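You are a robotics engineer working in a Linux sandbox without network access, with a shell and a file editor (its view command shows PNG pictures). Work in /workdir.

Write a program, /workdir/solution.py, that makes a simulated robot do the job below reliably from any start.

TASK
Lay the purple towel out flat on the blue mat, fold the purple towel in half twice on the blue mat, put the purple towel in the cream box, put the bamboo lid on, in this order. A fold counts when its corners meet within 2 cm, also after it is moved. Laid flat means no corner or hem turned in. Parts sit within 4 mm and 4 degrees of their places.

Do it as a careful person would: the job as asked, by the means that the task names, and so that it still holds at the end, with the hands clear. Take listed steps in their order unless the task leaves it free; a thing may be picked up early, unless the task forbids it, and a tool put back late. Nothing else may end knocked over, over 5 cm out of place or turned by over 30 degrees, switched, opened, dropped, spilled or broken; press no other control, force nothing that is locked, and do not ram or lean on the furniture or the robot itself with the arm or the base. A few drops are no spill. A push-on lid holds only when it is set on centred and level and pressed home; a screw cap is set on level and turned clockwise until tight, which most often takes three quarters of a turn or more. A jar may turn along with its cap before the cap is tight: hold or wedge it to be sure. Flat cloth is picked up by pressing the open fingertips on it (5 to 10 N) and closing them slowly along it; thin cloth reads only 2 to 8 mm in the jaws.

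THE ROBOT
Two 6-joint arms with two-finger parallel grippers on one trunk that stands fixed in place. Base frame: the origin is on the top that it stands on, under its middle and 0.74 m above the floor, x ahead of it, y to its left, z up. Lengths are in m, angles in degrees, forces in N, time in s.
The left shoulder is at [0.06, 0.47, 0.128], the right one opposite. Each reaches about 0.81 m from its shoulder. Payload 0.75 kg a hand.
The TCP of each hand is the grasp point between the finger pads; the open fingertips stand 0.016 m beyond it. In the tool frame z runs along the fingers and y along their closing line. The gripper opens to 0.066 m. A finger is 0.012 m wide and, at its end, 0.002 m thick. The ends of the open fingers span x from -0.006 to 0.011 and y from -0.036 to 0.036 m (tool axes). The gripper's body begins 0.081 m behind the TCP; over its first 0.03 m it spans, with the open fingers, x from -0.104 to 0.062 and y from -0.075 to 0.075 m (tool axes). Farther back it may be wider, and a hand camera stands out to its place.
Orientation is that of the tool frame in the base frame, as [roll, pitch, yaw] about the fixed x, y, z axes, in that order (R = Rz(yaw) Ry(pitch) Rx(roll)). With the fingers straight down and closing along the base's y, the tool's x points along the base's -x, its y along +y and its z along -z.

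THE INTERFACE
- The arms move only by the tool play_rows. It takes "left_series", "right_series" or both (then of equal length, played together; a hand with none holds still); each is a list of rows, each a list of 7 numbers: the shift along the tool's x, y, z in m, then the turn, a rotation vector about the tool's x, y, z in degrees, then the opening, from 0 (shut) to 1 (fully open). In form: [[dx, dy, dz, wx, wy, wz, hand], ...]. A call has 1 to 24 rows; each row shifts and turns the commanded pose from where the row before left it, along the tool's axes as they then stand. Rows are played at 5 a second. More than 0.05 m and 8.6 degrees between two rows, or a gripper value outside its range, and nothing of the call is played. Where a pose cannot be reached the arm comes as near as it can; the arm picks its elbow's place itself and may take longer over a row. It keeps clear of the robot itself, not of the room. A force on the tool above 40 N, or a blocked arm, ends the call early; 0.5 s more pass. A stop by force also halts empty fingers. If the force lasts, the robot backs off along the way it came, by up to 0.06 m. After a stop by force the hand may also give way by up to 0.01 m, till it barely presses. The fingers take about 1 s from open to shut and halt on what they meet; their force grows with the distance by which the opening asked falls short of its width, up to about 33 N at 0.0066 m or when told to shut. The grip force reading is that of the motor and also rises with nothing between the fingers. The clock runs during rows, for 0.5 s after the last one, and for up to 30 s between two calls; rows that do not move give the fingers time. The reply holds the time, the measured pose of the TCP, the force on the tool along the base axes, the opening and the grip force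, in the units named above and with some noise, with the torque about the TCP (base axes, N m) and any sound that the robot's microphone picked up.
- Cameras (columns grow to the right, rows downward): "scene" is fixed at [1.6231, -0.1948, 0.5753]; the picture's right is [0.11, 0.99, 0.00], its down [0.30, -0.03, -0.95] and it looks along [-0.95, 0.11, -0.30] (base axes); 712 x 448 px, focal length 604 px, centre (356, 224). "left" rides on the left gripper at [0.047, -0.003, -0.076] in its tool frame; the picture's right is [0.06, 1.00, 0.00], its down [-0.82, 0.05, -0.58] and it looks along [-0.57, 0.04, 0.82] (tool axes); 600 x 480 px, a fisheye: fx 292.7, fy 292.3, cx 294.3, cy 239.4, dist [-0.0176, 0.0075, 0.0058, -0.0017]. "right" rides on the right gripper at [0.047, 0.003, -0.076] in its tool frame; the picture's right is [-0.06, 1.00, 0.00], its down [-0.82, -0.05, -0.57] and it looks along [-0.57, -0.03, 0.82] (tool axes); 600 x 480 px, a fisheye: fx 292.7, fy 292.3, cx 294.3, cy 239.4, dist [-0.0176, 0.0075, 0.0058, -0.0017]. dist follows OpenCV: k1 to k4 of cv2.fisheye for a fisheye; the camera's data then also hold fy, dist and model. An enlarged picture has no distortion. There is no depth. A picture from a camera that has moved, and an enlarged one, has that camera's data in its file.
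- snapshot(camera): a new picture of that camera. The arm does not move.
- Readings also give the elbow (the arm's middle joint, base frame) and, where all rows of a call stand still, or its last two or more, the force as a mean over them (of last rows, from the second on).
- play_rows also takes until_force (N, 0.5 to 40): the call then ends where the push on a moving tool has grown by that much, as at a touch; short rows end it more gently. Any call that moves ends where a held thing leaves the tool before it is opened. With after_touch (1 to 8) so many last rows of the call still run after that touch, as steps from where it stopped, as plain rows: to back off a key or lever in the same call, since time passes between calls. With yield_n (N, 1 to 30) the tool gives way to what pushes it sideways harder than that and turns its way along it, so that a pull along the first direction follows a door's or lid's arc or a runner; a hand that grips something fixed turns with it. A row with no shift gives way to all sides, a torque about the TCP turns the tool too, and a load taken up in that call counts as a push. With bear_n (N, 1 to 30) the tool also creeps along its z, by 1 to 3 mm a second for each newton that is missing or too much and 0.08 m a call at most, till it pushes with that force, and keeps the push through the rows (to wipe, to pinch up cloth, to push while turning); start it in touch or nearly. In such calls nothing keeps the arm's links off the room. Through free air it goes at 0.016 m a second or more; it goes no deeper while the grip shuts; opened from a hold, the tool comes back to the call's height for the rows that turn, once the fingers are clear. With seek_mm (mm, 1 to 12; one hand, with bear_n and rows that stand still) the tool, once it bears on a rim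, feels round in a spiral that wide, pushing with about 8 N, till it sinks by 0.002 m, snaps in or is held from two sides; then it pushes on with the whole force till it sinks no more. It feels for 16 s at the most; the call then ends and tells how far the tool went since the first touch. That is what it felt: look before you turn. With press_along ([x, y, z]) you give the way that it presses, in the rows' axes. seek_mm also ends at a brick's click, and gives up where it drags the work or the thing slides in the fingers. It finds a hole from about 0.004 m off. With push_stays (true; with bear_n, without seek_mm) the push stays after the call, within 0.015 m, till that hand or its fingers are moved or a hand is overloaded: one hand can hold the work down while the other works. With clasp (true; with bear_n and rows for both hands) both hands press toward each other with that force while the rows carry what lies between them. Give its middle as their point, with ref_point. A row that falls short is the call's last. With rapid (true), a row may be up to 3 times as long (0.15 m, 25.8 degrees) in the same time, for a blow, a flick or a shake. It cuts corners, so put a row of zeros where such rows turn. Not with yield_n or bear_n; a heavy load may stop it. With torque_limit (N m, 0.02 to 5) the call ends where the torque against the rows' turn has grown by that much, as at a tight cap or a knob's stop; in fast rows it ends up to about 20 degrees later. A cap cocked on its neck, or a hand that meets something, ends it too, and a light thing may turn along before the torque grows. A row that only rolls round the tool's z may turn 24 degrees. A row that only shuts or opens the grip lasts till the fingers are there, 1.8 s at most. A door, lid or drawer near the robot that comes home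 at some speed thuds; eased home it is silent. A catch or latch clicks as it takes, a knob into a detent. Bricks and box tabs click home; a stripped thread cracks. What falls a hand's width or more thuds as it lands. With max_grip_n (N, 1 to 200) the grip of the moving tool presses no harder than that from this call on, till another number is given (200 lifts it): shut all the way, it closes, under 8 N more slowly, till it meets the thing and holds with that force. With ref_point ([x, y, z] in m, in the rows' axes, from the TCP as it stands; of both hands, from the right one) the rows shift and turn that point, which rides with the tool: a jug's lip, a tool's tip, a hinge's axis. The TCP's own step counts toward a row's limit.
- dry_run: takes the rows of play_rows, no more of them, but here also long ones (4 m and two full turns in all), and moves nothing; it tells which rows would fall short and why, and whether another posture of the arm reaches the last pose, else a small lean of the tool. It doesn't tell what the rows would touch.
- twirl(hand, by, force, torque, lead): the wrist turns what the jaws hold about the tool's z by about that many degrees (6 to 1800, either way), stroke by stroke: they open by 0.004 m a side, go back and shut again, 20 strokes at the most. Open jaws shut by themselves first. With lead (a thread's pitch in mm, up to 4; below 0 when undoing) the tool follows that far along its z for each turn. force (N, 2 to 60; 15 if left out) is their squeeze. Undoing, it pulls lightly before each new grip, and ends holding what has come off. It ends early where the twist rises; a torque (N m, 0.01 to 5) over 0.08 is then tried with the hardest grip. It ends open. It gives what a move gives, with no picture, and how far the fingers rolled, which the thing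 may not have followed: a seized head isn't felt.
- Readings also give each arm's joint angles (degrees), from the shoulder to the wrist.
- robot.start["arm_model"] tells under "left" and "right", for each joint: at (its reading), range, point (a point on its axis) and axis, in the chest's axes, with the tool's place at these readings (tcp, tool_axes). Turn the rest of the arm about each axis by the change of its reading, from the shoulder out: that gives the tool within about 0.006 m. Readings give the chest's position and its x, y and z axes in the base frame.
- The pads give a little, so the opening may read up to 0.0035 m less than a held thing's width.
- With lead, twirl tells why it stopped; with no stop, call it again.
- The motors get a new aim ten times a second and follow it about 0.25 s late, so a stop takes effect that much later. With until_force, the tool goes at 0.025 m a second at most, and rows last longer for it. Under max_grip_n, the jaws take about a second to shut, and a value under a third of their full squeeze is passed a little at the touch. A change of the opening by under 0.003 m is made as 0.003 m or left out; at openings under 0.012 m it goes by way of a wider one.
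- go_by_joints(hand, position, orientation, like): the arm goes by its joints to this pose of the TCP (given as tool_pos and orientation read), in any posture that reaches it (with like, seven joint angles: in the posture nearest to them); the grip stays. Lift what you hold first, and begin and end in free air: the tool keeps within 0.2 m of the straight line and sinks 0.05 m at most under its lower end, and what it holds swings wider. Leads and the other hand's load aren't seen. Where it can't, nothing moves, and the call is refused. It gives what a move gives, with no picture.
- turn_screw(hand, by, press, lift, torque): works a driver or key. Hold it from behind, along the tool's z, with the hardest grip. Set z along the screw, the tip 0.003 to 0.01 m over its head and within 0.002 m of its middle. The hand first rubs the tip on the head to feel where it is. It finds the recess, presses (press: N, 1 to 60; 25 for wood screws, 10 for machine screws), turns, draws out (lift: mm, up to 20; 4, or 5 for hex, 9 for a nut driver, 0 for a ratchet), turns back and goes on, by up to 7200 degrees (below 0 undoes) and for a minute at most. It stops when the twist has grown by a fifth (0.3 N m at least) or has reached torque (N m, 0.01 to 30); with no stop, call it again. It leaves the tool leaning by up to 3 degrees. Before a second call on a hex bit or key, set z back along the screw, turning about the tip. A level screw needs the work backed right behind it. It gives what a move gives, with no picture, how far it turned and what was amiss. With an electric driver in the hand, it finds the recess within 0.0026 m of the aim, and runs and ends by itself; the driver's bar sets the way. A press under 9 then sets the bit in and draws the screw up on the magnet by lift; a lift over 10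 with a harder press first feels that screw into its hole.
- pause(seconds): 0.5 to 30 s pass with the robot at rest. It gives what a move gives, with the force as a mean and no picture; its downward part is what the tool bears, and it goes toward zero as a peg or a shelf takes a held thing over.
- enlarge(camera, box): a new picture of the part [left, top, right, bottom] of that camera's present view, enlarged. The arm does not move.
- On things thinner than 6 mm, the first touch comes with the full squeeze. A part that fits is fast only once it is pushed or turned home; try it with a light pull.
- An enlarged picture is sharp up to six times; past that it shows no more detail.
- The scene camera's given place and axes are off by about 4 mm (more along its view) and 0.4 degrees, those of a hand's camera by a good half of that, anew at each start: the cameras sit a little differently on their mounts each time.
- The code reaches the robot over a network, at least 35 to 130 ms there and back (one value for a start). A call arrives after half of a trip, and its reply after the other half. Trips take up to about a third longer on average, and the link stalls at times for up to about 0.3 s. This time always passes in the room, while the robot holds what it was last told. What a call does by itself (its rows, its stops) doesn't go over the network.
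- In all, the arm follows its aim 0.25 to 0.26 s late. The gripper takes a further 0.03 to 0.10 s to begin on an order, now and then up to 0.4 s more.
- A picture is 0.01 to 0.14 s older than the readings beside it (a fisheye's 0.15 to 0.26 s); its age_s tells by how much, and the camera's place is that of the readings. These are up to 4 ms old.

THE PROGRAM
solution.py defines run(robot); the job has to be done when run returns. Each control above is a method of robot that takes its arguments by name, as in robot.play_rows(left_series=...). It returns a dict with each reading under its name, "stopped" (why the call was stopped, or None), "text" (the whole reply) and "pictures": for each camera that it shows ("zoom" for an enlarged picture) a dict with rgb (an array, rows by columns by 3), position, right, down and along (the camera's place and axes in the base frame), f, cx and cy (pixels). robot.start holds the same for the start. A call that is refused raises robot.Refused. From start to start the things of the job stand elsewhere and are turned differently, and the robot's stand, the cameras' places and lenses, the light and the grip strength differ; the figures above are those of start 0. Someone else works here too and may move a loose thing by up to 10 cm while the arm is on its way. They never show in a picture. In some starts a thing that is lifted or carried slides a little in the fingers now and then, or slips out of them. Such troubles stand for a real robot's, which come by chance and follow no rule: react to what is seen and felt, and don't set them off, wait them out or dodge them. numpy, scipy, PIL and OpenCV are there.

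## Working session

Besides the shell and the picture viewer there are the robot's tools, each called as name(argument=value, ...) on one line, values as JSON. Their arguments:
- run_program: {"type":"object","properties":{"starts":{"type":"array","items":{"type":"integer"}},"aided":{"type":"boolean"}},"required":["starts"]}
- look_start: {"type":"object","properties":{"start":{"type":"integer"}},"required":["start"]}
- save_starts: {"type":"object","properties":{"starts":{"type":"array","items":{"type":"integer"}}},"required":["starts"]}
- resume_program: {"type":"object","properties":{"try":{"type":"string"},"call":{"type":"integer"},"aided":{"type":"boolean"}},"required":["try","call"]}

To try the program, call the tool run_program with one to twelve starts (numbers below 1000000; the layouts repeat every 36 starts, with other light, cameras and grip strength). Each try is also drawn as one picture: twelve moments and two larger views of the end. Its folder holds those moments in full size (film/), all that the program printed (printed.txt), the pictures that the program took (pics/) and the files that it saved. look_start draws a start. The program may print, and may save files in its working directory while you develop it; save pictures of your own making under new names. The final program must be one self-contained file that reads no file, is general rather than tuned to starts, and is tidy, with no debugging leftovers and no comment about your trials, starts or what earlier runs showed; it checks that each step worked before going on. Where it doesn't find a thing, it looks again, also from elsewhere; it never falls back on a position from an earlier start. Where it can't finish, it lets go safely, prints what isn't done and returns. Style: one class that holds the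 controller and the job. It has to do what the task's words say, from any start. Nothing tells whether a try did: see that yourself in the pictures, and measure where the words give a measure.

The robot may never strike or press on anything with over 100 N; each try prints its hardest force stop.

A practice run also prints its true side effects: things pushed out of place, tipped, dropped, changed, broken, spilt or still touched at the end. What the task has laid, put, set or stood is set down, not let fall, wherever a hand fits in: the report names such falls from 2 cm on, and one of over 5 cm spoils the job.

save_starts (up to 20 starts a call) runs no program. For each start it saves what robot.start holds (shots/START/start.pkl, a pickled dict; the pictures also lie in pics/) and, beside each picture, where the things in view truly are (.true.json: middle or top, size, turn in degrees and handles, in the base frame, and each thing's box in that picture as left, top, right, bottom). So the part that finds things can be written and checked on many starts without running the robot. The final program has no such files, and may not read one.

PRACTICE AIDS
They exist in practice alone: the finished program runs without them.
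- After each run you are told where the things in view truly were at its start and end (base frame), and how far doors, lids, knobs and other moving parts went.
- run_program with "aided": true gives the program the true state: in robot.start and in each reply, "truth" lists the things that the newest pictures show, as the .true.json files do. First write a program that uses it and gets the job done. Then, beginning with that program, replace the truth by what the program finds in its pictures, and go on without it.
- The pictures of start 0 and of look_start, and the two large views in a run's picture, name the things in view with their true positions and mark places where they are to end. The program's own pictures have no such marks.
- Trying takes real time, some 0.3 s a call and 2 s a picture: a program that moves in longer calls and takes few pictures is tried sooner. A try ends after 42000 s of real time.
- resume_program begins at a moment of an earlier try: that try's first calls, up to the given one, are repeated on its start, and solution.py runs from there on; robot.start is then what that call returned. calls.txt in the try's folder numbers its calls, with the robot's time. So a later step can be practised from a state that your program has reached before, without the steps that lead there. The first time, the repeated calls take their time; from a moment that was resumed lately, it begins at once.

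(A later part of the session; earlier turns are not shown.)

```bash
cd /workdir; cat dev/sight.py
```

```text
# ---------------------------------------------------------------- the table from above

def from_above(view, image, height=0.0, stride=1):
    """The image laid on a level plane, in the cells of PLAN."""
    cells = PLAN[::stride, ::stride]
    return sample(image, project(view, np.dstack([cells, np.full(cells.shape[:2], height)])))


def in_sight(view):
    """The pixels that show neither the robot nor the lens's dark rim."""
    dark = ~lit(view, 0.48) & (np.hypot(view.red, view.blue) < 0.16) | ~lit(view, 0.2)
    return ~morph(morph(dark, cv2.MORPH_OPEN, 7), cv2.MORPH_DILATE, 9)


def warmth(view):
    return np.clip(view.red - view.blue, -0.04, 0.4)


def match_rectangle(plan, half, weights, where):
    """The best place of a rectangle in a coarse plan, as (x, y, yaw) and a score.

    The weights count the plan's mean in the rectangle's middle, just inside it and just outside it."""
    span = np.arange(-np.hypot(*half) - 0.02, np.hypot(*half) + 0.02, 2 * CELL)
    span = np.concatenate([-span[span > CELL][::-1], [0], span[span > CELL]])
    offsets = np.stack(np.meshgrid(span, span, indexing="ij"), -1)
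    best = (-np.inf, None)
    for yaw in np.arange(-90, 90, 3.0):
        depth = (half - np.abs(offsets @ turn(yaw)[:2, :2])).min(-1)
        zones = depth > 0.04, (depth > 0) & (depth < 0.014), (depth < 0) & (depth > -0.014)
        kernel = sum(weight * zone / zone.sum() for weight, zone in zip(weights, zones))
        score = np.where(where[::2, ::2], cv2.filter2D(plan, -1, kernel, borderType=cv2.BORDER_CONSTANT), -np.inf)
        cell = np.unravel_index(score.argmax(), score.shape)
        if score[cell] > best[0]:
            best = (score[cell], np.array([*PLAN[::2, ::2][cell], yaw]))
    return best[1], best[0]


def fit_rectangle(view, image, half, pose, spread, searches, least):
    """Fit a rectangle's pose to where the image falls off outward; also gives each side's share of hits."""
    along = np.linspace(-0.88, 0.88, 32)
    ones = np.ones_like(along)
    points = np.concatenate([np.stack(pair, -1) for pair in ((ones, along), (-ones, along), (along, ones), (along, -ones))]) * half
    normals = np.repeat([[1, 0], [-1, 0], [0, 1], [0, -1]], len(along), axis=0)
    visible, guess = in_sight(view), np.array(pose, float)
    for search in searches:
        offsets = np.linspace(-search, search, 41)
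        axes = axes_of(pose)
        pixels = project(view, pose[:3] + (points[:, None] + normals[:, None] * offsets[:, None]) @ axes[:, :2].T)
        way = unit(pixels[:, -1:] - pixels[:, :1])
        fall = (sample(image, pixels - way) - sample(image, pixels + way)) * (sample(visible, pixels) > 0.99)
        peak = fall.argmax(1)[:, None]
        near = np.linalg.norm(pixels - np.take_along_axis(pixels, peak[..., None], 1), axis=-1) < 3
        weight = np.maximum(fall - 0.6 * fall.max(1, keepdims=True), 0) * near
        found = (fall.max(1) > least) & (peak[:, 0] % 40 > 0)
        if found.sum() < 15:
            return pose, np.zeros(4)
        ray = rays(view, (pixels * weight[..., None]).sum(1)[found] / weight.sum(1)[found, None])

        def misses(trial):
            axes = axes_of(trial)
            sheet = unit(np.cross(trial[:3] + points[found] @ axes[:, :2].T - view.at, normals[found, ::-1] @ axes[:, :2].T))
            return (sheet * ray).sum(1) * view.focal[0]

        def cost(trial, width):
            miss = misses(trial) / width
            return np.concatenate([np.sign(miss) * np.sqrt(np.log1p(miss**2)), (trial - guess) / spread])

        for width in (4.0, 1.0):
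            pose = least_squares(cost, pose, args=(width,), x_scale=spread, max_nfev=20, ftol=1e-4).x
    found[found] = np.abs(misses(pose)) < 1.5
    return pose, found.reshape(4, -1).mean(1)


def outline_of(views, height):
    """The towel's outline as evenly spaced points, with a flag on those that border on unseen ground."""
    towel, clear = np.zeros((2, *PLAN.shape[:2]), bool)
    for view in views:
        steep = np.linalg.norm(PLAN - view.at[:2], axis=-1) < 1.5 * (view.at[2] - height)
        mask = towel_mask(view)
        towel |= steep & (from_above(view, mask, height) > 0.5)
        clear |= steep & (from_above(view, in_sight(view) & ~mask, height) > 0.5)
    towel = morph(morph(towel & ~clear, cv2.MORPH_CLOSE, 3), cv2.MORPH_OPEN, 2)
    contours = cv2.findContours(towel.astype(np.uint8), cv2.RETR_EXTERNAL, cv2.CHAIN_APPROX_NONE)[0]
    contour = max(contours, key=cv2.contourArea, default=np.zeros((1, 1, 2), int))
    if cv2.contourArea(contour) * CELL**2 < 0.0008:
        return None
    columns, rows = contour[:, 0].T
    unseen = morph(morph(~towel & ~clear, cv2.MORPH_OPEN, 5), cv2.MORPH_DILATE, 7)[rows, columns]
    points = gaussian_filter1d(PLAN[rows, columns], 1.0, axis=0, mode="wrap")
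    way = np.cumsum(np.linalg.norm(points - np.roll(points, 1, axis=0), axis=1))
    even = np.stack([np.interp(np.arange(way[0], way[-1], CELL), way, values) for values in (*points.T, unseen)], -1)
    return SimpleNamespace(points=even[:, :2], unseen=even[:, 2] > 0, area=cv2.contourArea(contour) * CELL**2)


def corners_of(outline):
    """The outline's corners, each with its two sides and a flaw that is under 1 for a flat, square one."""
    points, count = outline.points, len(outline.points)
    back, ahead = unit(np.roll(points, 13, axis=0) - points), unit(np.roll(points, -13, axis=0) - points)
    turning = back[:, 1] * ahead[:, 0] - back[:, 0] * ahead[:, 1]
    sharpness = np.where(turning * turning.sum() > 0, (back * ahead).sum(1), -1)
    corners = []
    for index in np.nonzero((sharpness > -0.65) & (sharpness == maximum_filter1d(sharpness, 21, mode="wrap")))[0]:
        arms = [(index + way * np.arange(4, 26)) % count for way in (-1, 1)]
        middles = np.array([points[arm].mean(0) for arm in arms])
        sides = np.array([np.linalg.svd(points[arm] - middle)[2][0] for arm, middle in zip(arms, middles)])
        sides *= np.sign(((middles - points[index]) * sides).sum(1))[:, None]
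        normals = sides[:, ::-1] * [-1, 1]
        meet = np.linalg.lstsq(normals, (normals * middles).sum(1), rcond=None)[0]
        bend = max(np.abs((points[arm] - middle) @ normal).max() for arm, middle, normal in zip(arms, middles, normals))
        blunt = np.linalg.norm(points - meet, axis=1).min()
        flaw = max(abs(sides[0] @ sides[1]) / 0.3, bend / 0.0035, blunt / 0.007)
        if not outline.unseen[(index + np.arange(-8, 9)) % count].any():
            corners.append(SimpleNamespace(at=meet if flaw < 1.2 else points[index], sides=sides, flaw=flaw,
                                           inward=unit(back[index] + ahead[index]), sharpness=sharpness[index]))
    return corners


def creases_of(view, height):
    """Points (x, y) on the towel where its shading changes sharply, as at an edge that lies on it."""
    light = cv2.GaussianBlur(view.light, (0, 0), 1.0)
    return on_level(view, edges(light, morph(towel_mask(view), cv2.MORPH_ERODE, 9), 0.018)[:, :2], height)


def quad_of(outline):
    """The outline's extreme points (near right, near left, far left, far right) and the sides between them."""
    angle = wrap(cv2.minAreaRect(outline.points.astype(np.float32))[2], 90)
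    quad = np.array([outline.points[(outline.points @ heading(angle + way)).argmax()] for way in (225, 135, 45, -45)])
    return quad, np.linalg.norm(np.roll(quad, -1, axis=0) - quad, axis=1)


def lies_flat(towel):
    quad, sides = quad_of(towel)
    corners = [corner.at for corner in corners_of(towel) if corner.flaw < 1.2]
    return (len(corners) == 4 and cKDTree(corners).query(quad)[0].max() < 0.01 and len(towel.creases) < 60
            and (np.abs(sides - [TOWEL_LENGTH - 0.004, TOWEL_WIDTH - 0.004] * 2) < 0.011).all()
            and towel.area > 0.955 * TOWEL_LENGTH * TOWEL_WIDTH)


def lies_folded(towel, folds):
    """Whether the outline has the folded size, with no edge lying far inside it by the corners."""
    quad, sides = quad_of(towel)
    size = np.array(FOLDED[folds] * 2)
    by_corners = towel.creases[cKDTree(quad[:2 // folds]).query(towel.creases)[0] < 0.05]
    inside = cKDTree(towel.points).query(by_corners)[0] > 0.022
    return (np.abs(sides - size) < 0.008 + 0.004 * folds).all() and towel.area > 0.9 * size[0] * size[1] and inside.sum() < 25


def shift_between(old, new, spot):
    """How far the outline around a spot lies from where it was seen before; None if it is not the same."""
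    seen = new.points[~new.unseen & (np.linalg.norm(new.points - spot, axis=1) < 0.06)]
    if len(seen) < 12:
        return None
    tree, shift = cKDTree(old.points), np.zeros(2)
    for _ in range(30):
        gaps, nearest = tree.query(seen - shift)
        shift += np.average(seen - shift - old.points[nearest], axis=0, weights=1 / (gaps + 0.003))
    return shift if np.linalg.norm(shift) < 0.025 and np.median(gaps) < 0.006 else None


def corner_near(view, expected, height):
    """The towel's corner that the view shows by the expected place; that place if it shows none."""
    outline = outline_of([view], height)
    found = [corner.at for corner in (corners_of(outline) if outline else []) if np.linalg.norm(corner.at - expected) < 0.035]
    return min(found, key=lambda at: np.linalg.norm(at - expected), default=expected)


def open_edges(towel):
    """The long edges that lie open across the table: (flaw, left corner, right corner, 1 if far else -1)."""
    corners = [corner for corner in corners_of(towel) if corner.flaw < 1.5]
    found = []
    for left in corners:
        for right in corners:
            along = unit(right.at - left.at)
            straight = min((left.sides @ along).max(), (right.sides @ -along).max()) > 0.94
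            way = -np.sign(left.inward @ across(along))
            if (along[1] < -0.85 and straight and way == -np.sign(right.inward @ across(along))
                    and abs(np.linalg.norm(right.at - left.at) - TOWEL_LENGTH + 0.008) < 0.025):
                found.append((max(left.flaw, right.flaw) - 0.2 * way, left.at, right.at, way))
    return found


def hanging_length(view, top):
    """How far the towel hangs below a point, as the scene camera sees it."""
    side, z = np.meshgrid(np.arange(-0.2, 0.2, CELL), np.arange(0, top[2], CELL))
    plane = np.dstack([top[:2] + side[..., None] * across(unit(top[:2] - view.at[:2])), z])
    mask = morph(sample(towel_mask(view, 0.28), project(view, plane)) > 0.5, cv2.MORPH_CLOSE, 5)
    count, labels, stats, _ = cv2.connectedComponentsWithStats(mask.astype(np.uint8))
    if count < 2:
        raise Setback("the towel does not hang from the hand")
    return np.clip(top[2] - z[labels == 1 + stats[1:, 4].argmax()].min() + 0.018, 0.24, 0.47)


def depth_in(pose, points):
    """How far points lie inside the outline of the box or the lid; negative outside it."""
    return (CASE_HALF - np.abs((points - pose[:2]) @ turn(pose[3])[:2, :2])).min(-1)


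def fit_box(view, guess, slant=0.5):
    """The rim's pose: first by the walls' colour, then by the bright rim around the opening."""
    spread = np.array([0.01, 0.01, 0.005, 3, slant, slant])
    pose, _ = fit_rectangle(view, warmth(view), CASE_HALF - 0.002, guess, spread, (0.015, 0.006), 0.02)
    return fit_rectangle(view, -view.light, OPENING_HALF, pose, spread / 2, (0.005, 0.003), 0.03)


def fit_lid(view, guess):
    spread = np.array([0.01, 0.01, 0.01, 3, 3, 3])
    return fit_rectangle(view, view.red - view.blue, CASE_HALF, guess, spread, (0.02, 0.008, 0.004), 0.02)
```

```bash
cd /workdir; sed -n 1,330p dev/job.py
```

```text
class TowelJob:
    """Spreads the towel, folds it twice, puts it in the box and closes the box."""

    def __init__(self, robot):
        self.robot = robot
        self.reading = robot.start
        self.error = {hand: np.zeros(6) for hand in HANDS}
        self.mounts = {hand: [] for hand in HANDS}
        self.cast = {}
        self.grip = {hand: 1.0 for hand in HANDS}
        self.holding = set()
        self.mat = self.box = self.lid = None
        self.knob_offset = 0.0
        self.lid_on_box = self.just_moved = False
        self.tried_tips = []
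        self.lays = 0
        self.undone = ["lay the towel flat", "fold it once", "fold it twice", "put it in the box", "put the lid on"]

    def run(self):
        steps = list(self.undone)
        try:
            self.find_mat()
            self.pack_towel(steps)
            self.close_box()
            self.undone = []
        except (Setback, self.robot.Refused) as problem:
            print(f"Stopped: {problem}.")
        self.recover()
        print("Not done: " + ", ".join(self.undone) + "." if self.undone else "The job is done.")

    # ------------------------------------------------------------ moving

    def pose(self, hand):
        tcp, axes = read_pose(self.reading, hand)
        axes = rotation(self.error[hand][3:]) @ axes
        return pose_of(hand, tcp + self.error[hand][:3] + TCP_TO_TIP * axes[:, 2], axes)

    def aim(self, hand, pose):
        axes = axes_of(pose)
        tcp = pose[:3] - TCP_TO_TIP * axes[:, 2] - self.error[hand][:3]
        return with_sag(hand, tcp, rotation(-self.error[hand][3:]) @ axes)

    def play(self, paths, **options):
        """One call through poses that have the grip as a seventh number."""
        series = {}
        for hand, path in paths.items():
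            tcp, axes = self.aim(hand, self.pose(hand))
            rows = series[hand + "_series"] = []
            for pose in path:
                next_tcp, next_axes = self.aim(hand, pose)
                spin = Rotation.from_matrix(axes.T @ next_axes).as_rotvec(degrees=True)
                rows.append([float(value) for value in (*(next_tcp - tcp) @ axes, *spin, np.clip(pose[6], 0, 1))])
                tcp, axes = next_tcp, next_axes
            self.grip[hand] = rows[-1][6]
        self.reading, self.just_moved = self.robot.play_rows(**series, **options), True
        stopped = self.reading["stopped"]
        if stopped and "left the tool" not in stopped:
            raise Setback(stopped)
        lost = {hand for hand in self.holding if self.reading[hand + "_opening"] < 0.0012}
        if lost:
            self.holding -= lost
            raise Setback("the load slipped out of the fingers")

    def plan(self, ways, grip, step):
        last = {hand: np.append(self.pose(hand), self.grip[hand] if grip is None else grip) for hand in ways}
        paths = {hand: [] for hand in ways}
        for goals in zip(*ways.values()):
            goals = {hand: np.append(goal[:6], last[hand][6]) for hand, goal in zip(ways, goals)}
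            changes = [goals[hand] - last[hand] for hand in ways]
            count = 1 + int(max(max(np.linalg.norm(change[:3]) / step,
                                    (abs(change[3]) + np.linalg.norm(change[4:6])) / 8) for change in changes))
            for hand in ways:
                paths[hand] += list(np.linspace(last[hand], goals[hand], count + 1)[1:])
            last = goals
        return {hand: np.array(path) for hand, path in paths.items()}

    def move(self, ways, grip=None, step=0.04):
        """Lead each hand through its list of poses; the hands pass their waypoints together."""
        failures = 0
        while len(next(iter(ways.values()))):
            paths = self.plan(ways, grip, step)
            self.play({hand: path[:24] for hand, path in paths.items()})
            gaps = np.max([np.linalg.norm((path[:24, :6] - self.pose(hand)) * np.repeat([1, 0.002], 3), axis=1)
                           for hand, path in paths.items()], axis=0)
            arrived = gaps[-1] < 0.03 and not self.reading["stopped"]
            failures += not arrived
            if failures > 3:
                raise Setback("a hand does not get to its place")
            done = len(gaps) if arrived else min(gaps.argmin() + 1, len(gaps) - 1)
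            ways = {hand: path[done:] for hand, path in paths.items()}

    def settle(self, goals, within=0.0025):
        """Go to the poses, and again while the joints' friction leaves a hand short of its own."""
        for _ in range(3):
            self.move({hand: [goal] for hand, goal in goals.items()})
            if all(np.linalg.norm((self.pose(hand) - goal)[:3]) < within for hand, goal in goals.items()):
                break

    def travel(self, goals, grip=1.0):
        """Take empty hands to their poses, above all that stands on the table."""
        ways = {}
        for hand, goal in goals.items():
            now = self.pose(hand)
            ends = [pose if pose[2] > CLEAR_HEIGHT else posture(hand, pose[:2], CLEAR_HEIGHT, pose[3]) for pose in (now, goal)]
            ways[hand] = [*ends, goal]
        self.move(ways, grip)

    def release(self, hands, grip, retreat=(0.0, 0.0, 0.05)):
        self.holding -= set(hands)
        self.play({hand: [[*self.pose(hand), grip]] for hand in hands})
        self.move({hand: [self.pose(hand) + [*retreat, 0, 0, 0]] for hand in hands})

    def parking(self, hands):
        return {hand: posture(hand, *PARKING[hand]) for hand in hands}

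    def recover(self):
        """Set down what the hands still hold, open them and take them out of the way."""
        for step in (self.set_down, lambda: self.travel(self.parking(HANDS))):
            try:
                step()
            except (Setback, self.robot.Refused) as problem:
                print(f"While clearing the hands: {problem}.")
                self.holding.clear()

    def set_down(self):
        if self.holding and self.lid is not None:
            self.put_lid_back()
        elif self.holding:
            ways = {}
            for hand in self.holding:
                now = self.pose(hand)
                y = np.clip(now[1], *self.mat[1] + ([0.16, 0.25] if hand == "left" else [-0.11, -0.08]))
                x = self.mat[0] + (0.07 if now[0] < self.mat[0] else -0.1)
                ways[hand] = [posture(hand, (now[0], y), max(now[2], 0.08), now[3]), posture(hand, (x, y), 0.03, now[3])]
            self.move(ways)
            self.release(list(ways), 0.7)

    # ------------------------------------------------------------ looking

    def picture(self, camera):
        """Pictures lag behind the readings, so the arms come to rest first."""
        if self.just_moved:
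            self.reading, self.just_moved = self.robot.pause(seconds=0.5), False
        picture = self.robot.snapshot(camera=camera)["pictures"][camera]
        if camera not in self.cast:
            self.cast[camera] = colour_cast(make_view(picture))
        return make_view(picture, self.cast[camera])

    def look(self, hand, spread=(0.003, 0.02)):
        """A picture of the hand's camera. Unless spread is None, the mat's lines correct the hand's readings."""
        view = self.picture(hand)
        tcp, axes = read_pose(self.reading, hand)
        if self.reading[hand + "_opening"] > 0.0655 and tcp[2] > 0.2:
            shift = mount_shift(view, tcp, axes)
            if shift is not None:
                self.mounts[hand].append(shift)
        if self.mounts[hand]:
            view.at = view.at + axes @ np.median(self.mounts[hand], axis=0)
        error = fit_to_mat(view, tcp, self.error[hand], self.mat, spread) if spread else None
        view.exact = error is not None
        if view.exact:
            self.error[hand] = error
        return move_view(view, tcp, self.error[hand])

    def find_mat(self):
        """Find the mat with the scene camera, and tie both hands' readings to it."""
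        for _ in range(3):
            view = self.picture("scene")
            plan = from_above(view, mat_mask(view).astype(np.float32) - table_mask(view), 0.0, 2)
            self.mat, score = match_rectangle(plan, MAT_HALF, (0.2, 0.4, -0.4), WORKTOP)
            if score > 0.35:
                break
            self.travel(self.parking(HANDS))
        else:
            raise Setback("the mat is not in sight")
        loose = list(HANDS)
        for offset, height in (((-0.08, 0.0), 0.29), ((-0.02, 0.02), 0.24), ((-0.12, -0.02), 0.2)):
            sides = {"left": (0, 0.16), "right": (0, -0.19)}
            self.travel({hand: posture(hand, self.mat[:2] + offset + sides[hand], height, 0) for hand in HANDS})
            for hand in list(loose):
                if self.look(hand, (0.012 if len(loose) == 2 else 0.006, 0.06)).exact:
                    if len(loose) == 2:
                        self.mat[:2] -= self.error[hand][:2]
                        self.error[hand][:2] = 0
                    loose.remove(hand)
            if not loose:
                return
        raise Setback("a hand's camera does not make out the mat")

    def towel_spots(self):
        """Places to look for the towel: where the scene camera shows it, then all along the table."""
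        view = self.picture("scene")
        mask = morph(from_above(view, towel_mask(view, 0.3), 0.01) > 0.5, cv2.MORPH_CLOSE, 9) & WORKTOP
        count, labels, stats, _ = cv2.connectedComponentsWithStats(mask.astype(np.uint8))
        spots = [self.mat[:2] + [0, side] for side in (0.0, 0.3, -0.3)]
        if count > 1 and stats[1:, 4].max() * CELL**2 > 0.004:
            spots.insert(0, PLAN[labels == 1 + stats[1:, 4].argmax()].mean(0))
        return spots

    def hand_for(self, spot):
        return "left" if spot[1] > self.mat[1] - MAT_HALF[1] + 0.05 else "right"

    def survey(self, height):
        """The towel's outline and creases, seen from as many places as it takes."""
        for spot in self.towel_spots():
            aims, views = {self.hand_for(spot): spot - [0.04, 0]}, []
            if abs(spot[1] - self.mat[1]) < 0.15:
                aims = {"left": spot + [-0.06, 0.13], "right": spot + [-0.06, -0.13]}
            while len(views) < 5:
                self.travel(self.parking(HANDS) | {hand: posture(hand, np.maximum(aim, [0.2, -1]), 0, 0, standoff=0.29)
                                                   for hand, aim in aims.items()})
                views += [self.look(hand) for hand in aims]
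                towel = outline_of(views, height)
                if towel is None or towel.unseen.sum() < 8:
                    break
                unseen = towel.points[towel.unseen]
                missing = unseen[cKDTree([view.at[:2] for view in views]).query(unseen)[0].argmax()]
                aims = {self.hand_for(missing): missing}
            if towel is not None:
                towel.creases = max((creases_of(view, height) for view in views), key=len)
                return towel
        raise Setback("the towel is not in sight")

    def find_case(self, places, height, weights, refine, where, spread):
        """The pose of the box or the lid, seen from straight above it by the right hand."""
        for place in places:
            for _ in range(3):
                spot = place[:2] - 0.02 * heading(place[2])
                self.travel({"right": posture("right", spot, 0.255 + height, place[2]), **self.parking(["left"])})
                view = self.look("right", spread)
                plan = from_above(view, np.where(in_sight(view), warmth(view) - 0.1, 0), height, 2)
                found, score = match_rectangle(np.where(where[::2, ::2], plan, -0.14), CASE_HALF, weights, where & WORKTOP)
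                if score < 0.05:
                    break
                if np.linalg.norm(found[:2] - place[:2]) > 0.035:
                    found[2] = place[2] + np.clip(found[2] - place[2], -25, 25)
                elif abs(found[2] - place[2]) < 12:
                    pose, hits = refine(view, np.array([*found[:2], height, found[2], 0, 0]))
                    if np.sort(hits)[1] > 0.5:
                        return pose, view
                place = found
        raise Setback("the box or the lid is not in sight")

    def places(self, known, sides):
        """Where to look for a thing (x, y, yaw): where it was last seen, then at these distances from the mat."""
        return ([] if known is None else [known[[0, 1, 3]]]) + [np.array([0.33, self.mat[1] + side, 0]) for side in sides]

    def find_box(self):
        self.box, view = self.find_case(self.places(self.box, (-0.36, -0.52, -0.2)), RIM_HEIGHT, (-0.6, 1.6, -1), fit_box,
                                        PLAN[..., 1] < self.mat[1] + MAT_HALF[1], (0.003, 0.02))
        return view

    def find_lid(self):
        if self.lid_on_box:
            places, height, where = self.places(self.box, (-0.36,)), RIM_HEIGHT + PLATE, depth_in(self.box, PLAN) > -0.15
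        else:
            places, height, where = self.places(self.lid, (-0.58, -0.42, -0.2)), PLUG + PLATE, depth_in(self.box, PLAN) < 0
        return self.find_case(places, height, (0.6, 0.4, -1), fit_lid, where, None)[0]

    def box_moved(self, before):
        """Whether the box's foot, as the scene camera sees it, has changed since an earlier picture."""
        now = self.picture("scene")
        toward = (PLAN - self.box[:2]) @ unit(now.at[:2] - self.box[:2])
        band = (np.abs(depth_in(self.box, PLAN)) < 0.035) & (toward > 0.02)
        for view in (before, now):
            band &= from_above(view, in_sight(view) & ~morph(towel_mask(view, 0.2), cv2.MORPH_DILATE, 7)) > 0.99
        change = np.abs(from_above(now, warmth(now)) - from_above(before, warmth(before)))[band]
        return band.any() and np.mean(change > 0.1) > 0.1

    # ------------------------------------------------------------ the towel

    def pack_towel(self, steps):
        """Look at the towel, take the step that its state calls for, and so on until it lies in the box."""
        self.find_box()
        folds = -1
        for _ in range(18):
            towel = self.survey(LAYER * 2**max(folds + 1, 0))
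            folds = self.progress(towel, folds)
            self.undone = steps[folds + 1:]
            try:
                (self.spread, self.fold_across, self.fold_along, self.put_in_box)[folds + 1](towel)
                if folds == 2:
                    self.undone = steps[-1:]
                    return
            except Setback as problem:
                print(f"Trying again: {problem}.")
                self.recover()
        raise Setback("the towel does not come to lie as it should")

    def progress(self, towel, folds):
        """The number of good folds that the towel now has, at most one more than before; -1 unless it is flat."""
        quad, _ = quad_of(towel)
        overhang = (np.abs(quad - self.mat[:2]) - MAT_HALF).max()
        for count in range(min(folds + 1, 2), 0, -1):
            if lies_folded(towel, count) and (overhang < 0.04 or count == 2):
                return count
        square = abs(bearing(quad[1] - quad[0]) - 90) < 8
        return 0 if lies_flat(towel) and overhang < 0.004 and square and quad[:, 0].min() > 0.17 else -1

    def pinch(self, towel, spots, grip, layers=1, tilt=0.0):
        """Press the open fingertips on the cloth and close them. Spots: a hand's place and yaw."""
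        def pose(hand, height):
            spot, yaw = spots[hand]
            return swung(hand, posture(hand, spot, height, yaw, True), across(heading(yaw)) * tilt)

        hands, top = list(spots), LAYER * layers
        self.travel({hand: pose(hand, 0.05 + top) for hand in hands}, grip)
        for hand in hands:
            near = outline_of([self.look(hand)], top)
            shift = near and shift_between(towel, near, spots[hand][0])
            if shift is None:
                raise Setback("the towel is not where it was")
            spots[hand] = (spots[hand][0] + shift, spots[hand][1])
        self.move({hand: [pose(hand, 0.0045 + 0.62 * top)] for hand in hands})
        rows = [grip] * (4 if layers == 1 else 6) + [0]
        self.play({hand: [[*self.pose(hand), row] for row in rows] for hand in hands}, bear_n=5 if layers == 1 else 6)
        self.holding |= set(hands)
        self.move({hand: [pose(hand, 0.04 + top)] for hand in hands}, grip=0)

    def pinch_edge(self, towel, left, right):
        """Take a long edge by its two corners."""
        along = unit(right - left)
        inward = across(along) * np.sign((towel.points.mean(0) - left) @ across(along))
        self.pinch(towel, {"left": (left + EDGE_INSET * along + EDGE_BITE * inward, bearing(along)),
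                           "right": (right - EDGE_INSET * along + EDGE_BITE * inward, bearing(-along))}, EDGE_GRIP)

    def move_pair(self, way, y, gap, yaws):
        """Carry both hands, a gap apart, through a list of (x, height)."""
```

```bash
cd /workdir; sed -n 331,600p dev/job.py; cat dev/devjob.py; cat dev/x_lid.py; cat dev/tools.py
```

```text
        self.move({hand: [posture(hand, (x, y + side * gap / 2), height, yaw, height < 0.03) for x, height in way]
                   for hand, side, yaw in zip(HANDS, (1, -1), yaws)})

    def towel_place(self):
        """Where the flat towel is to lie: the x of its near edge and the y of its middle."""
        box_edge = self.box[1] + np.abs(turn(self.box[3])[1, :2]) @ CASE_HALF
        right = max(-0.07, box_edge + 0.03, self.mat[1] - MAT_HALF[1] + 0.025)
        right = min(right, self.mat[1] + MAT_HALF[1] - 0.014 - TOWEL_LENGTH)
        return np.clip(0.2, self.mat[0] - 0.168, self.mat[0] - 0.14), right + TOWEL_LENGTH / 2

    def lay(self, way, gap, yaws):
        """Hang the towel by the held edge and draw it down on the mat, outward (way 1) or inward (-1)."""
        near, y = self.towel_place()
        end = near + TOWEL_WIDTH / 2 + way * (TOWEL_WIDTH / 2 - HELD_HEM)
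        start = np.clip(end - way * 0.35, 0.13, 0.55)
        self.move_pair([((self.pose("left")[0] + start) / 2, 0.23), (start, 0.32)], y, gap, yaws)
        curve = ((0.265, 0.24), (0.18, 0.19), (0.088, 0.115), (0.02, 0.04), (0.0, 0.012))
        self.move_pair([(end - way * rest, height) for rest, height in curve], y, gap, yaws)
        self.release(HANDS, 0.5, (0, 0, 0.08))

    def spread(self, towel):
        """Lay the towel out by a long edge if one lies open; else find such an edge first."""
        edges = open_edges(towel)
        if self.hand_for(towel.points.mean(0)) == "right":
            self.fetch(towel)
        elif edges and self.lays < 3:
            self.lays += 1
            _, left, right, way = min(edges, key=lambda edge: edge[0])
            self.pinch_edge(towel, left, right)
            self.lay(way, TOWEL_LENGTH - 2 * EDGE_INSET, (-90, 90))
        else:
            self.lays = 0
            self.hang_by_tip(towel)
            self.take_tail()
            self.take_long_edge()

    def fetch(self, towel):
        """Bring the towel onto the mat from where only the right hand gets at it."""
        self.find_box()
        spot, yaw = towel.points.mean(0), self.box[3]
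        if depth_in(self.box, spot) > -0.05:
            local = np.clip((spot - self.box[:2]) @ turn(yaw)[:2, :2], -CASE_HALF + [0.03, 0.07], CASE_HALF - [0.03, 0.07])
            spot = self.box[:2] + turn(yaw)[:2, :2] @ local
        self.travel({"right": posture("right", spot, 0.075, yaw)})
        self.play({"right": [[*self.pose("right"), row] for row in [1] * 23 + [0]]}, bear_n=5)
        self.holding.add("right")
        self.move({"right": [posture("right", spot, 0.42, yaw), posture("right", self.mat[:2] + [-0.05, 0.0], 0.4, 40)]}, grip=0)
        self.set_down()

    def hang_by_tip(self, towel):
        """Lift the towel by its sharpest tip, and trail its lowest corner out on the mat."""
        def merit(corner):
            tried = sum(np.linalg.norm(corner.at - tip) < 0.12 for tip in self.tried_tips[-2:])
            stretch = max(np.linalg.norm(corner.at - SHOULDER["left"][:2]) - 0.55, 0)
            return corner.sharpness - 0.3 * corner.inward[0] - tried - 5 * stretch

        tips = [corner for corner in corners_of(towel) if np.linalg.norm(corner.at - SHOULDER["left"][:2]) > 0.17]
        far = SimpleNamespace(at=towel.points[towel.points[:, 0].argmax()], inward=np.array([-1.0, 0.0]))
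        tip = max(tips, key=merit, default=far)
        self.tried_tips.append(tip.at)
        yaw = wrap(bearing(tip.inward), 180)
        self.pinch(towel, {"left": (tip.at + 0.022 * tip.inward, yaw)}, 1.0)
        lifted = (self.pose("left")[:2] + [0.3, 0.3]) / 2
        self.move({"left": [posture("left", lifted, 0.3, (yaw + 85) / 2),
                            *(posture("left", (0.3, y), 0.49, 85) for y in (0.22, 0.05))]})
        length = hanging_length(self.picture("scene"), self.pose("left")[:3])
        trail = ((0.07, 0.0), (0.21, 0.033), (0.32, 0.095), (0.38, 0.165))
        self.move({"left": [posture("left", (0.3, y), length - drop, 85) for y, drop in trail]})
        if length < 0.36:
            self.move({"left": [posture("left", (0.32, 0.44), 0.04, 85)]})
            self.release(["left"], 0.7)
            raise Setback("the towel did not hang by a corner")

    def take_tail(self):
        """With the right hand, take the corner that lies opposite the held one, and lay the towel down by both."""
        for attempt in range(3):
            self.travel({"right": posture("right", (0.27, 0.01), 0.17, 80)})
            tail = outline_of([self.look("right")], LAYER)
            if tail is None or tail.points[:, 1].min() > 0.19:
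                raise Setback("the towel's free corner has not trailed out")
            tip = tail.points[tail.points[:, 1].argmin()]
            inward = unit(self.pose("left")[:2] - tip)
            try:
                self.pinch(tail, {"right": (tip + (0.025 + 0.005 * attempt) * inward, bearing(inward))}, 1.0)
                break
            except Setback:
                if "left" not in self.holding or attempt == 2:
                    raise
        y = self.towel_place()[1] + 0.035
        self.move_pair([(0.28, 0.27)], y, 0.36, (90, 90))
        self.move_pair([(0.14, 0.31)], y, 0.405, (90, 90))
        self.move_pair([(0.2, 0.215), (0.28, 0.16), (0.36, 0.09), (0.41, 0.02)], y, 0.405, (90, 90))
        self.release(["left"], 0.6, (0, 0.02, 0.07))

    def take_long_edge(self):
        """With the left hand, take the corner that shares a long edge with the right hand's, and lay the towel out."""
        held = self.pose("right")[:2]
        self.travel({"left": posture("left", (0.22, held[1] + 0.3), 0.26, 0)})
        towel = outline_of([self.look("left")], LAYER)
        corners = [corner for corner in (corners_of(towel) if towel else []) if corner.flaw < 1.6
                   and 0.32 < np.linalg.norm(held - corner.at) < 0.41 and (corner.sides @ unit(held - corner.at)).max() > 0.93]
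        if not corners:
            raise Setback("no long edge lies open")
        corner = min(corners, key=lambda corner: corner.flaw)
        along = unit(held - corner.at)
        spot = corner.at + EDGE_INSET * along + EDGE_BITE * across(along) * np.sign(across(along) @ corner.inward)
        self.pinch(towel, {"left": (spot, bearing(along))}, EDGE_GRIP)
        self.lay(-1, np.linalg.norm(spot - held) - 0.005, (-90, 60))

    def fold_across(self, towel):
        """Fold the far edge onto the near one, with a hand at either corner."""
        def arc(stages):
            return {hand: [swung(hand, posture(hand, starts[hand] + share * (goals[hand] - starts[hand]), height, yaws[hand]), lean * outward)
                           for share, height, lean in stages] for hand in HANDS}

        near_right, near_left, far_left, far_right = quad_of(towel)[0]
        self.pinch_edge(towel, far_left, far_right)
        starts = {hand: self.pose(hand)[:2] for hand in HANDS}
        along = unit(near_right - near_left)
        outward = across(along)
        yaws = {"left": bearing(along), "right": bearing(-along)}
        corners = {"left": near_left + 0.018 * outward, "right": near_right + 0.018 * outward}
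        offsets = {hand: HELD_HEM * outward + (0.005 + side * EDGE_INSET) * along for hand, side in zip(HANDS, (1, -1))}
        goals = {hand: corners[hand] + offsets[hand] for hand in HANDS}
        try:
            self.move(arc([(0.2, 0.06, 0), (0.6, 0.07, 5)]))
            for hand in HANDS:
                goals[hand] = corner_near(self.look(hand), corners[hand], LAYER) + offsets[hand]
            self.move(arc([(0.8, 0.052, 24)]))
            self.settle({hand: way[0] for hand, way in arc([(1, 0.02, 30)]).items()}, 0.006)
        except Setback:
            back = {hand: way for hand, way in arc([(0.5, 0.09, 0), (-0.08, 0.02, 0)]).items() if hand in self.holding}
            if back:
                self.move(back)
                self.release(list(back), 0.5)
            raise
        self.release(HANDS, 0.4, (*-0.02 * outward, 0.04))

    def fold_along(self, towel):
        """Fold the left end onto the right one, having drawn the towel clear of the box if need be."""
        near_right, near_left, far_left, far_right = quad_of(towel)[0]
        along = unit(near_right + far_right - near_left - far_left)
        outward, yaw = across(along), bearing(across(along))
        start = near_left + STACK_INSET * unit(far_left - near_left) + EDGE_BITE * along
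        room = -depth_in(self.box, near_right + np.outer([0.03, 0.09], outward)).max()
        draw = np.clip(0.045 - room, 0, 0.06)
        self.pinch(towel, {"left": (start, yaw)}, EDGE_GRIP, 2, -6)
        corner = near_right - (0.018 + draw) * along
        if draw > 0:
            start = start - draw * along
            self.move({"left": [posture("left", start, 0.04, yaw)]})
        goal = corner + STACK_INSET * outward - 0.037 * along
        self.move({"left": [posture("left", start + share * (goal - start), height, yaw)
                            for share, height in ((0.12, 0.06), (0.3, 0.11), (0.62, 0.12))]})
        goal += corner_near(self.look("left"), corner, 2 * LAYER) - corner
        self.move({"left": [posture("left", goal - back * along, height, yaw) for back, height in ((0.06, 0.08), (0.02, 0.045))]})
        self.settle({"left": posture("left", goal, 0.028, yaw)})
        self.release(["left"], 0.4, (*0.015 * along, 0.047))

    def put_in_box(self, towel):
        """Lift the folded towel by its open end and lay it in the box, the closed end first."""
        def lay_down(middle, yaw, stages):
            way = heading(yaw)
            self.move({"right": [posture("right", middle + 0.006 * across(way) + ahead * way, height, yaw - 90) for ahead, height in stages]})

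        near_right, near_left, far_left, far_right = quad = quad_of(towel)[0]
        inward = unit(near_left + far_left - near_right - far_right)
        yaw = bearing(inward) - 90
        spot = near_right + STACK_INSET * unit(far_right - near_right) + STACK_BITE * inward
        self.find_box()
        before = self.picture("scene")
        self.pinch(towel, {"right": (spot, yaw)}, STACK_GRIP, 4, 12)
        self.move({"right": [posture("right", spot + ahead * inward, height, yaw) for ahead, height in ((0.02, 0.08), (0.07, 0.16), (0.05, 0.25))]})
        lay_down(self.box[:2], self.box[3], [(0.075, 0.25), (0.075, 0.22)])
        moved = self.box_moved(before)
        place = (quad.mean(0), yaw + 90) if moved else (self.box[:2], self.box[3])
        lay_down(*place, [(0.075, 0.25)] * moved + [(0.075, 0.18), (0.052, 0.148), (-0.002, 0.09), (-0.027, 0.037)])
        self.release(["right"], 0.4, (*-0.005 * heading(place[1]), 0.06))
        if moved:
            raise Setback("the box was moved")
        view = self.find_box()
        towel = outline_of([view], 0.004 + 4 * LAYER)
        if towel is None or depth_in(self.box, towel.points).min() < -0.002:
            raise Setback("the towel does not lie inside the box")
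        if (np.abs(quad_of(towel)[1] - [*FOLDED[2][::-1]] * 2) > 0.022).any():
            raise Setback("the folds came apart in the box")

    # ------------------------------------------------------------ the lid

    def close_box(self):
        for _ in range(5):
            try:
                if self.lid_on_box:
                    self.take_lid(self.find_lid())
                    self.put_lid_back()
                self.put_lid_on()
                return
            except Setback as problem:
                print(f"Trying again: {problem}.")
                self.recover()
        raise Setback("the lid does not go on")

    def put_lid_on(self):
        """Measure the box from close above it, fetch the lid, seat it, and check it from the same place."""
        self.find_box()
        over_box = posture("right", self.box[:2], 0.105, self.box[3])
        self.travel({"right": over_box})
        self.box, hits = fit_box(self.look("right"), self.box, 2.0)
        if np.sort(hits)[1] < 0.3:
            raise Setback("the box is not where it was")
        self.lid = self.take_lid(self.find_lid())
        self.move({"right": [over_box]})
        self.seat_lid()
        self.move({"right": [over_box]}, grip=1.0)
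        lid, hits = fit_lid(self.look("right", None), self.box + [0, 0, PLATE, 0, 0, 0])
        off = lid - self.box
        if np.sort(hits)[1] < 0.3 or off[2] > PLATE + 0.0025 or np.linalg.norm(off[4:]) > 1.1:
            raise Setback("the lid did not sink into its seat")

    def take_lid(self, lid):
        """Grip the knob and lift the lid; gives the pose that it had."""
        self.travel({"right": lid + [0, 0, 0.055, 0, 0, 0]})
        lid, hits = fit_lid(self.look("right", None), lid)
        if np.sort(hits)[1] < 0.3:
            raise Setback("the lid is not where it was")
        self.settle({"right": lid + [0, 0, KNOB_GRIP, 0, 0, 0]})
        self.knob_offset = (lid - self.pose("right"))[:2] @ heading(lid[3])
        self.play({"right": [[*self.pose("right"), 0]]})
        if not 0.015 < self.reading["right_opening"] < 0.034:
            self.release(["right"], 1.0)
            raise Setback("the fingers missed the knob")
        self.holding.add("right")
        self.lid_on_box = False
        self.move({"right": [lid + [0, 0, 0.105 - lid[2], 0, 0, 0]]}, step=0.03)
        return lid

    def held_lid(self):
        """A function that gives the hand's pose for a pose of the lid, as the lid now sits in the fingers."""
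        view, hand = self.look("right", None), self.pose("right")
        guess = hand + [*self.knob_offset * heading(hand[3]), -KNOB_GRIP, 0, 0, 0]
        lid, hits = fit_rectangle(view, view.red - view.blue, CASE_HALF, guess,
                                  np.array([0.001, 0.001, 0.005, 3, 4, 4]), (0.025, 0.01, 0.004), 0.02)
        if np.sort(hits)[1] < 0.1:
            raise Setback("the lid cannot be made out in the hand")
        offset, twist = (hand - lid)[:3] @ axes_of(lid), axes_of(lid).T @ axes_of(hand)
        return lambda goal: pose_of("right", goal[:3] + axes_of(goal) @ offset, axes_of(goal) @ twist)

    def seat_lid(self):
        """Set the lid on level, and circle it under a light push until its plug sinks into the box."""
        seat = self.held_lid()(self.box + [0, 0, PLATE, 0, 0, 0])
        for radius in (0.006, 0.011):
            self.settle({"right": seat + [0, 0, PLUG + 0.007, 0, 0, 0]}, 0.002)
            circle = [radius * heading(self.box[3] + angle) for angle in range(0, 391, 30)]
            self.play({"right": [[*(self.pose("right") + [*shift, 0, 0, 0, 0]), 0] for shift in [(0, 0)] * 5 + circle + [(0, 0)] * 3]}, bear_n=3)
            if self.pose("right")[2] < seat[2] + 0.004:
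                self.lid_on_box = True
                self.release(["right"], 0.6, (0, 0, 0.035))
                return
        raise Setback("the lid does not find its seat")

    def put_lid_back(self):
        now = self.pose("right")
        self.move({"right": [np.array([*now[:2], 0.11, now[3], 0, 0])] + [self.lid + [0, 0, rise, 0, 0, 0] for rise in (0.1, 0.025)]})
        self.play({"right": [[*self.pose("right"), 0]] * 7}, bear_n=2)
        self.release(["right"], 0.6)


def run(robot):
    TowelJob(robot).run()


import os, sys, time, pickle, re, traceback
np.set_printoptions(precision=4, suppress=True, linewidth=220)
START = int(re.search(r'start(\d+)', os.getcwd()).group(1))
LOG = open('log.txt', 'w', buffering=1)
def say(*a): print(*a, file=LOG)
_print = print
def print(*a, **k):
    _print(*a, **k)
    if 'file' not in k: _print('PRINT', *a, file=LOG)
def r3(a, n=3): return np.round(np.asarray(a, float), n).tolist()
CAP = 450
class Spy:
    def __init__(s, robot, n=0):
        s._r = robot; s.start = robot.start; s.Refused = robot.Refused; s.n = n; s.truth = robot.start.get('truth'); s.calls = []; s.t = robot.start.get('t', 0); s.known = {}; s.lidlog = False
    def __getattr__(s, name):
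        def f(**k):
            t = time.time()
            if s.t > CAP: raise KeyboardInterrupt('cap')
            try: r = getattr(s._r, name)(**k)
            except s.Refused as e:
                say('REFUSED', name, e); raise
            s.n += 1; s.t = r.get('t', s.t)
            if r.get('truth'):
                s.truth = r['truth']
                for th in r['truth']: s.known[th['name']] = th
            s.calls.append((name, k, {a: b for a, b in r.items() if a not in ('pictures', 'text')}))
            if name == 'play_rows' and s.lidlog:
                say('      lid', *[(t['centre'], t['yaw'], t['tilt']) for t in r.get('truth') or [] if t['name'] in ('bamboo lid', 'cream box') and 'centre' in t])
            if name == 'play_rows':
                hs = [h for h in HANDS if h + '_series' in k]
                say(f'    #{s.n} t{r["t"]} w{time.time()-t:.0f} n{len(k[hs[0]+"_series"])}', *[f"|{h[0]} {r[h+'_tool_pos']} {r[h+'_orientation']} F{r[h+'_contact_force']} o{r[h+'_opening']} g{r[h+'_finger_force']}" for h in hs], (r['stopped'] or '')[:90],
                    *[l[:200] for l in r['text'].split('\n') if 'reach' in l or 'sound' in l or 'hear' in l])
            return r
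        return f
class Dev(TowelJob):
    def __init__(s, robot, n=0):
        super().__init__(Spy(robot, n)); s.views = []; s.notes = []
    def tw(s):
        t = s.robot.known.get('purple towel')
        return '' if t is None else f"corners {r3(t['own_corners'])} open {t.get('lies_open')}"
    def picture(s, camera):
        v = super().picture(camera)
        if camera == 'scene':
            say(f'    #{s.robot.n} scene v{len(s.views)}'); s.keep('scene', v)
        return v
    def look(s, hand, *a, **k):
        t = time.process_time()
        v = super().look(hand, *a, **k)
        say(f'    #{s.robot.n} look', hand, f'v{len(s.views)}', v.exact, (s.error[hand][:3] * 1000).round(1), np.degrees(s.error[hand][3:]).round(1), 'pose', s.pose(hand).round(3), f'cpu {time.process_time()-t:.1f}')
        s.keep(hand, v); return v
    def keep(s, name, v):
        s.views.append(dict(name=name, call=s.robot.n, step=getattr(s, '_step', ''), rgb=v.rgb, at=v.at.copy(), axes=v.axes, focal=v.focal, centre=v.centre, fisheye=v.fisheye, cast=s.cast.get(name, (0, 0)), truth=s.robot.truth,
                            poses={h: s.pose(h) for h in HANDS}, mat=None if s.mat is None else s.mat.copy(), box=s.box, reading={a: b for a, b in s.reading.items() if a not in ('pictures', 'text')}, error={h: s.error[h].copy() for h in HANDS}))
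    def state(s): return {k: v for k, v in vars(s).items() if k not in ('robot', 'views', 'reading', 'notes')}
    def progress(s, towel, *a):
        r = super().progress(towel, *a)
        quad, sides = quad_of(towel)
        say('  PROGRESS', a, '->', r, 'quad', r3(quad), 'sides', r3(sides), 'area', round(towel.area, 4), 'unseen', int(towel.unseen.sum()), 'creases', len(towel.creases), 'flaws', r3([c.flaw for c in corners_of(towel)], 1))
        say('  TRUTH', s.tw())
        s.notes.append(('towel', s.robot.n, len(s.views), towel, r))
        return r
    def save(s): pickle.dump((s.views, s.robot.calls), open('log.pkl', 'wb')); pickle.dump(s.notes, open('notes.pkl', 'wb'))
def _logged(name):
    def f(s, *a, **k):
        say(f'STEP {name} at #{s.robot.n} t{s.robot.t} v{len(s.views)}')
        os.makedirs('states', exist_ok=True); pickle.dump((s.state(), a), open(f'states/{s.robot.n}_{name}.pkl', 'wb'))
        before, s._step = getattr(s, '_step', ''), name
        s.robot.lidlog |= name == 'take_lid'
        try: return getattr(TowelJob, name)(s, *a, **k)
        except Setback as e:
            say(f'SETBACK in {name}: {e}'); raise
        finally:
            s._step = before
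            if name in ('find_box', 'put_lid_on', 'take_lid', 'seat_lid'):
                say('  BOX', r3(s.box, 4) if s.box is not None else None, 'lid', r3(s.lid, 4) if s.lid is not None else None, [(n, {k: v for k, v in t.items() if k in ('centre', 'middle', 'turn', 'turn_deg', 'yaw', 'tilt')}) for n, t in s.robot.known.items() if n in ('cream box', 'bamboo lid')])
            if name in ('spread', 'fold_across', 'fold_along', 'put_in_box', 'put_lid_on'): s.save()
    return f
for _n in 'find_mat find_box survey spread fetch hang_by_tip take_tail take_long_edge lay fold_across fold_along put_in_box put_lid_on take_lid seat_lid put_lid_back recover'.split():
    if hasattr(TowelJob, _n): setattr(Dev, _n, _logged(_n))
_fit_rectangle = fit_rectangle
def fit_rectangle(view, image, half, pose, *a):
    p, h = _fit_rectangle(view, image, half, pose, *a); say('      fit', r3(p[:3], 4), r3(p[3:], 2), r3(h, 2)); return p, h
def run(robot):
    j = Dev(robot)
    try: experiment(j)
    except (Exception, KeyboardInterrupt):
        traceback.print_exc(limit=-3); traceback.print_exc(file=LOG)
    say('END', j.robot.t); j.save()
def experiment(j): j.run()
CAP = 170
def experiment(j):
    j.find_mat(); j.close_box(); j.recover()
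exec(open('/workdir/dev/core.py').read())
exec('def sheet'+open('/workdir/dev/cam.py').read().split('def sheet')[1])
import pickle,glob,os,re,sys,time
np.set_printoptions(precision=4,suppress=True,linewidth=200)
def runs(n): return sorted(glob.glob(f'/workdir/runs/{int(n):03d}_*'),key=lambda s:int(re.search(r'start(\d+)',s).group(1)))
def load(d): return pickle.load(open(d+'/log.pkl','rb'))
def toview(e):
    pic=dict(rgb=e['rgb'],position=e['at'],right=e['axes'][:,0],down=e['axes'][:,1],along=e['axes'][:,2],f=e['focal'][0],fy=e['focal'][1],cx=e['centre'][0],cy=e['centre'][1])
    if e['fisheye'] is not None: pic.update(model='fisheye',dist=e['fisheye'])
    return make_view(pic,e['cast'])
def label(im,t):
    im=np.ascontiguousarray(im); cv2.putText(im,str(t),(4,16),0,.55,(0,0,0),3); cv2.putText(im,str(t),(4,16),0,.55,(255,255,0),1); return im
def topv(v,x0=.08,x1=.6,y0=-.2,y1=.62,res=.0015,z=.003,img=None):
    X,Y=np.meshgrid(np.arange(x0,x1,res),np.arange(y0,y1,res),indexing='ij')
    return sample(v.rgb if img is None else img,project(v,np.stack([X,Y,0*X+z],-1))).astype(np.uint8)
def crop(v,c=(.33,.2,.15),half=.36,size=(400,300)):
    q=project(v,np.array(c)); s=half*v.focal[0]/np.linalg.norm(v.at-c)
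    k=size[0]/(2*s); M=np.array([[k,0,size[0]/2-k*q[0]],[0,k,size[1]/2-k*q[1]]])
    return cv2.warpAffine(v.rgb,M,size,flags=cv2.INTER_CUBIC)
def tcorners(e):
    t=[t for t in (e['truth'] or []) if t['name']=='purple towel']
    return np.array(t[0]['own_corners']) if t else None
exec(open('/workdir/dev/sight.py').read())
def L(n,s): return load(f'/workdir/runs/{n:03d}_start{s}')
def tr(e,name):
    t=[t for t in (e['truth'] or []) if t['name']==name]
    return t[-1] if t else None
def show(V,idx,cols=3,size=None):
    sheet([label(V[i]['rgb'].copy() if size is None else cv2.resize(V[i]['rgb'],size,interpolation=cv2.INTER_AREA),f"{i} {V[i]['name']} {V[i].get('step','')}") for i in idx],cols)
def draw(v,pose,half=CASE_HALF,im=None,col=(255,0,0)):
    im=v.rgb.copy() if im is None else im
    t=np.linspace(-1,1,33); o=np.ones_like(t)
    P=np.concatenate([np.stack(p,-1) for p in ((o,t),(-o,t),(t,o),(t,-o))])*half
    for q in project(v,pose[:3]+P@axes_of(pose)[:,:2].T): cv2.circle(im,(int(round(q[0])),int(round(q[1]))),1,col,-1)
    return im
```

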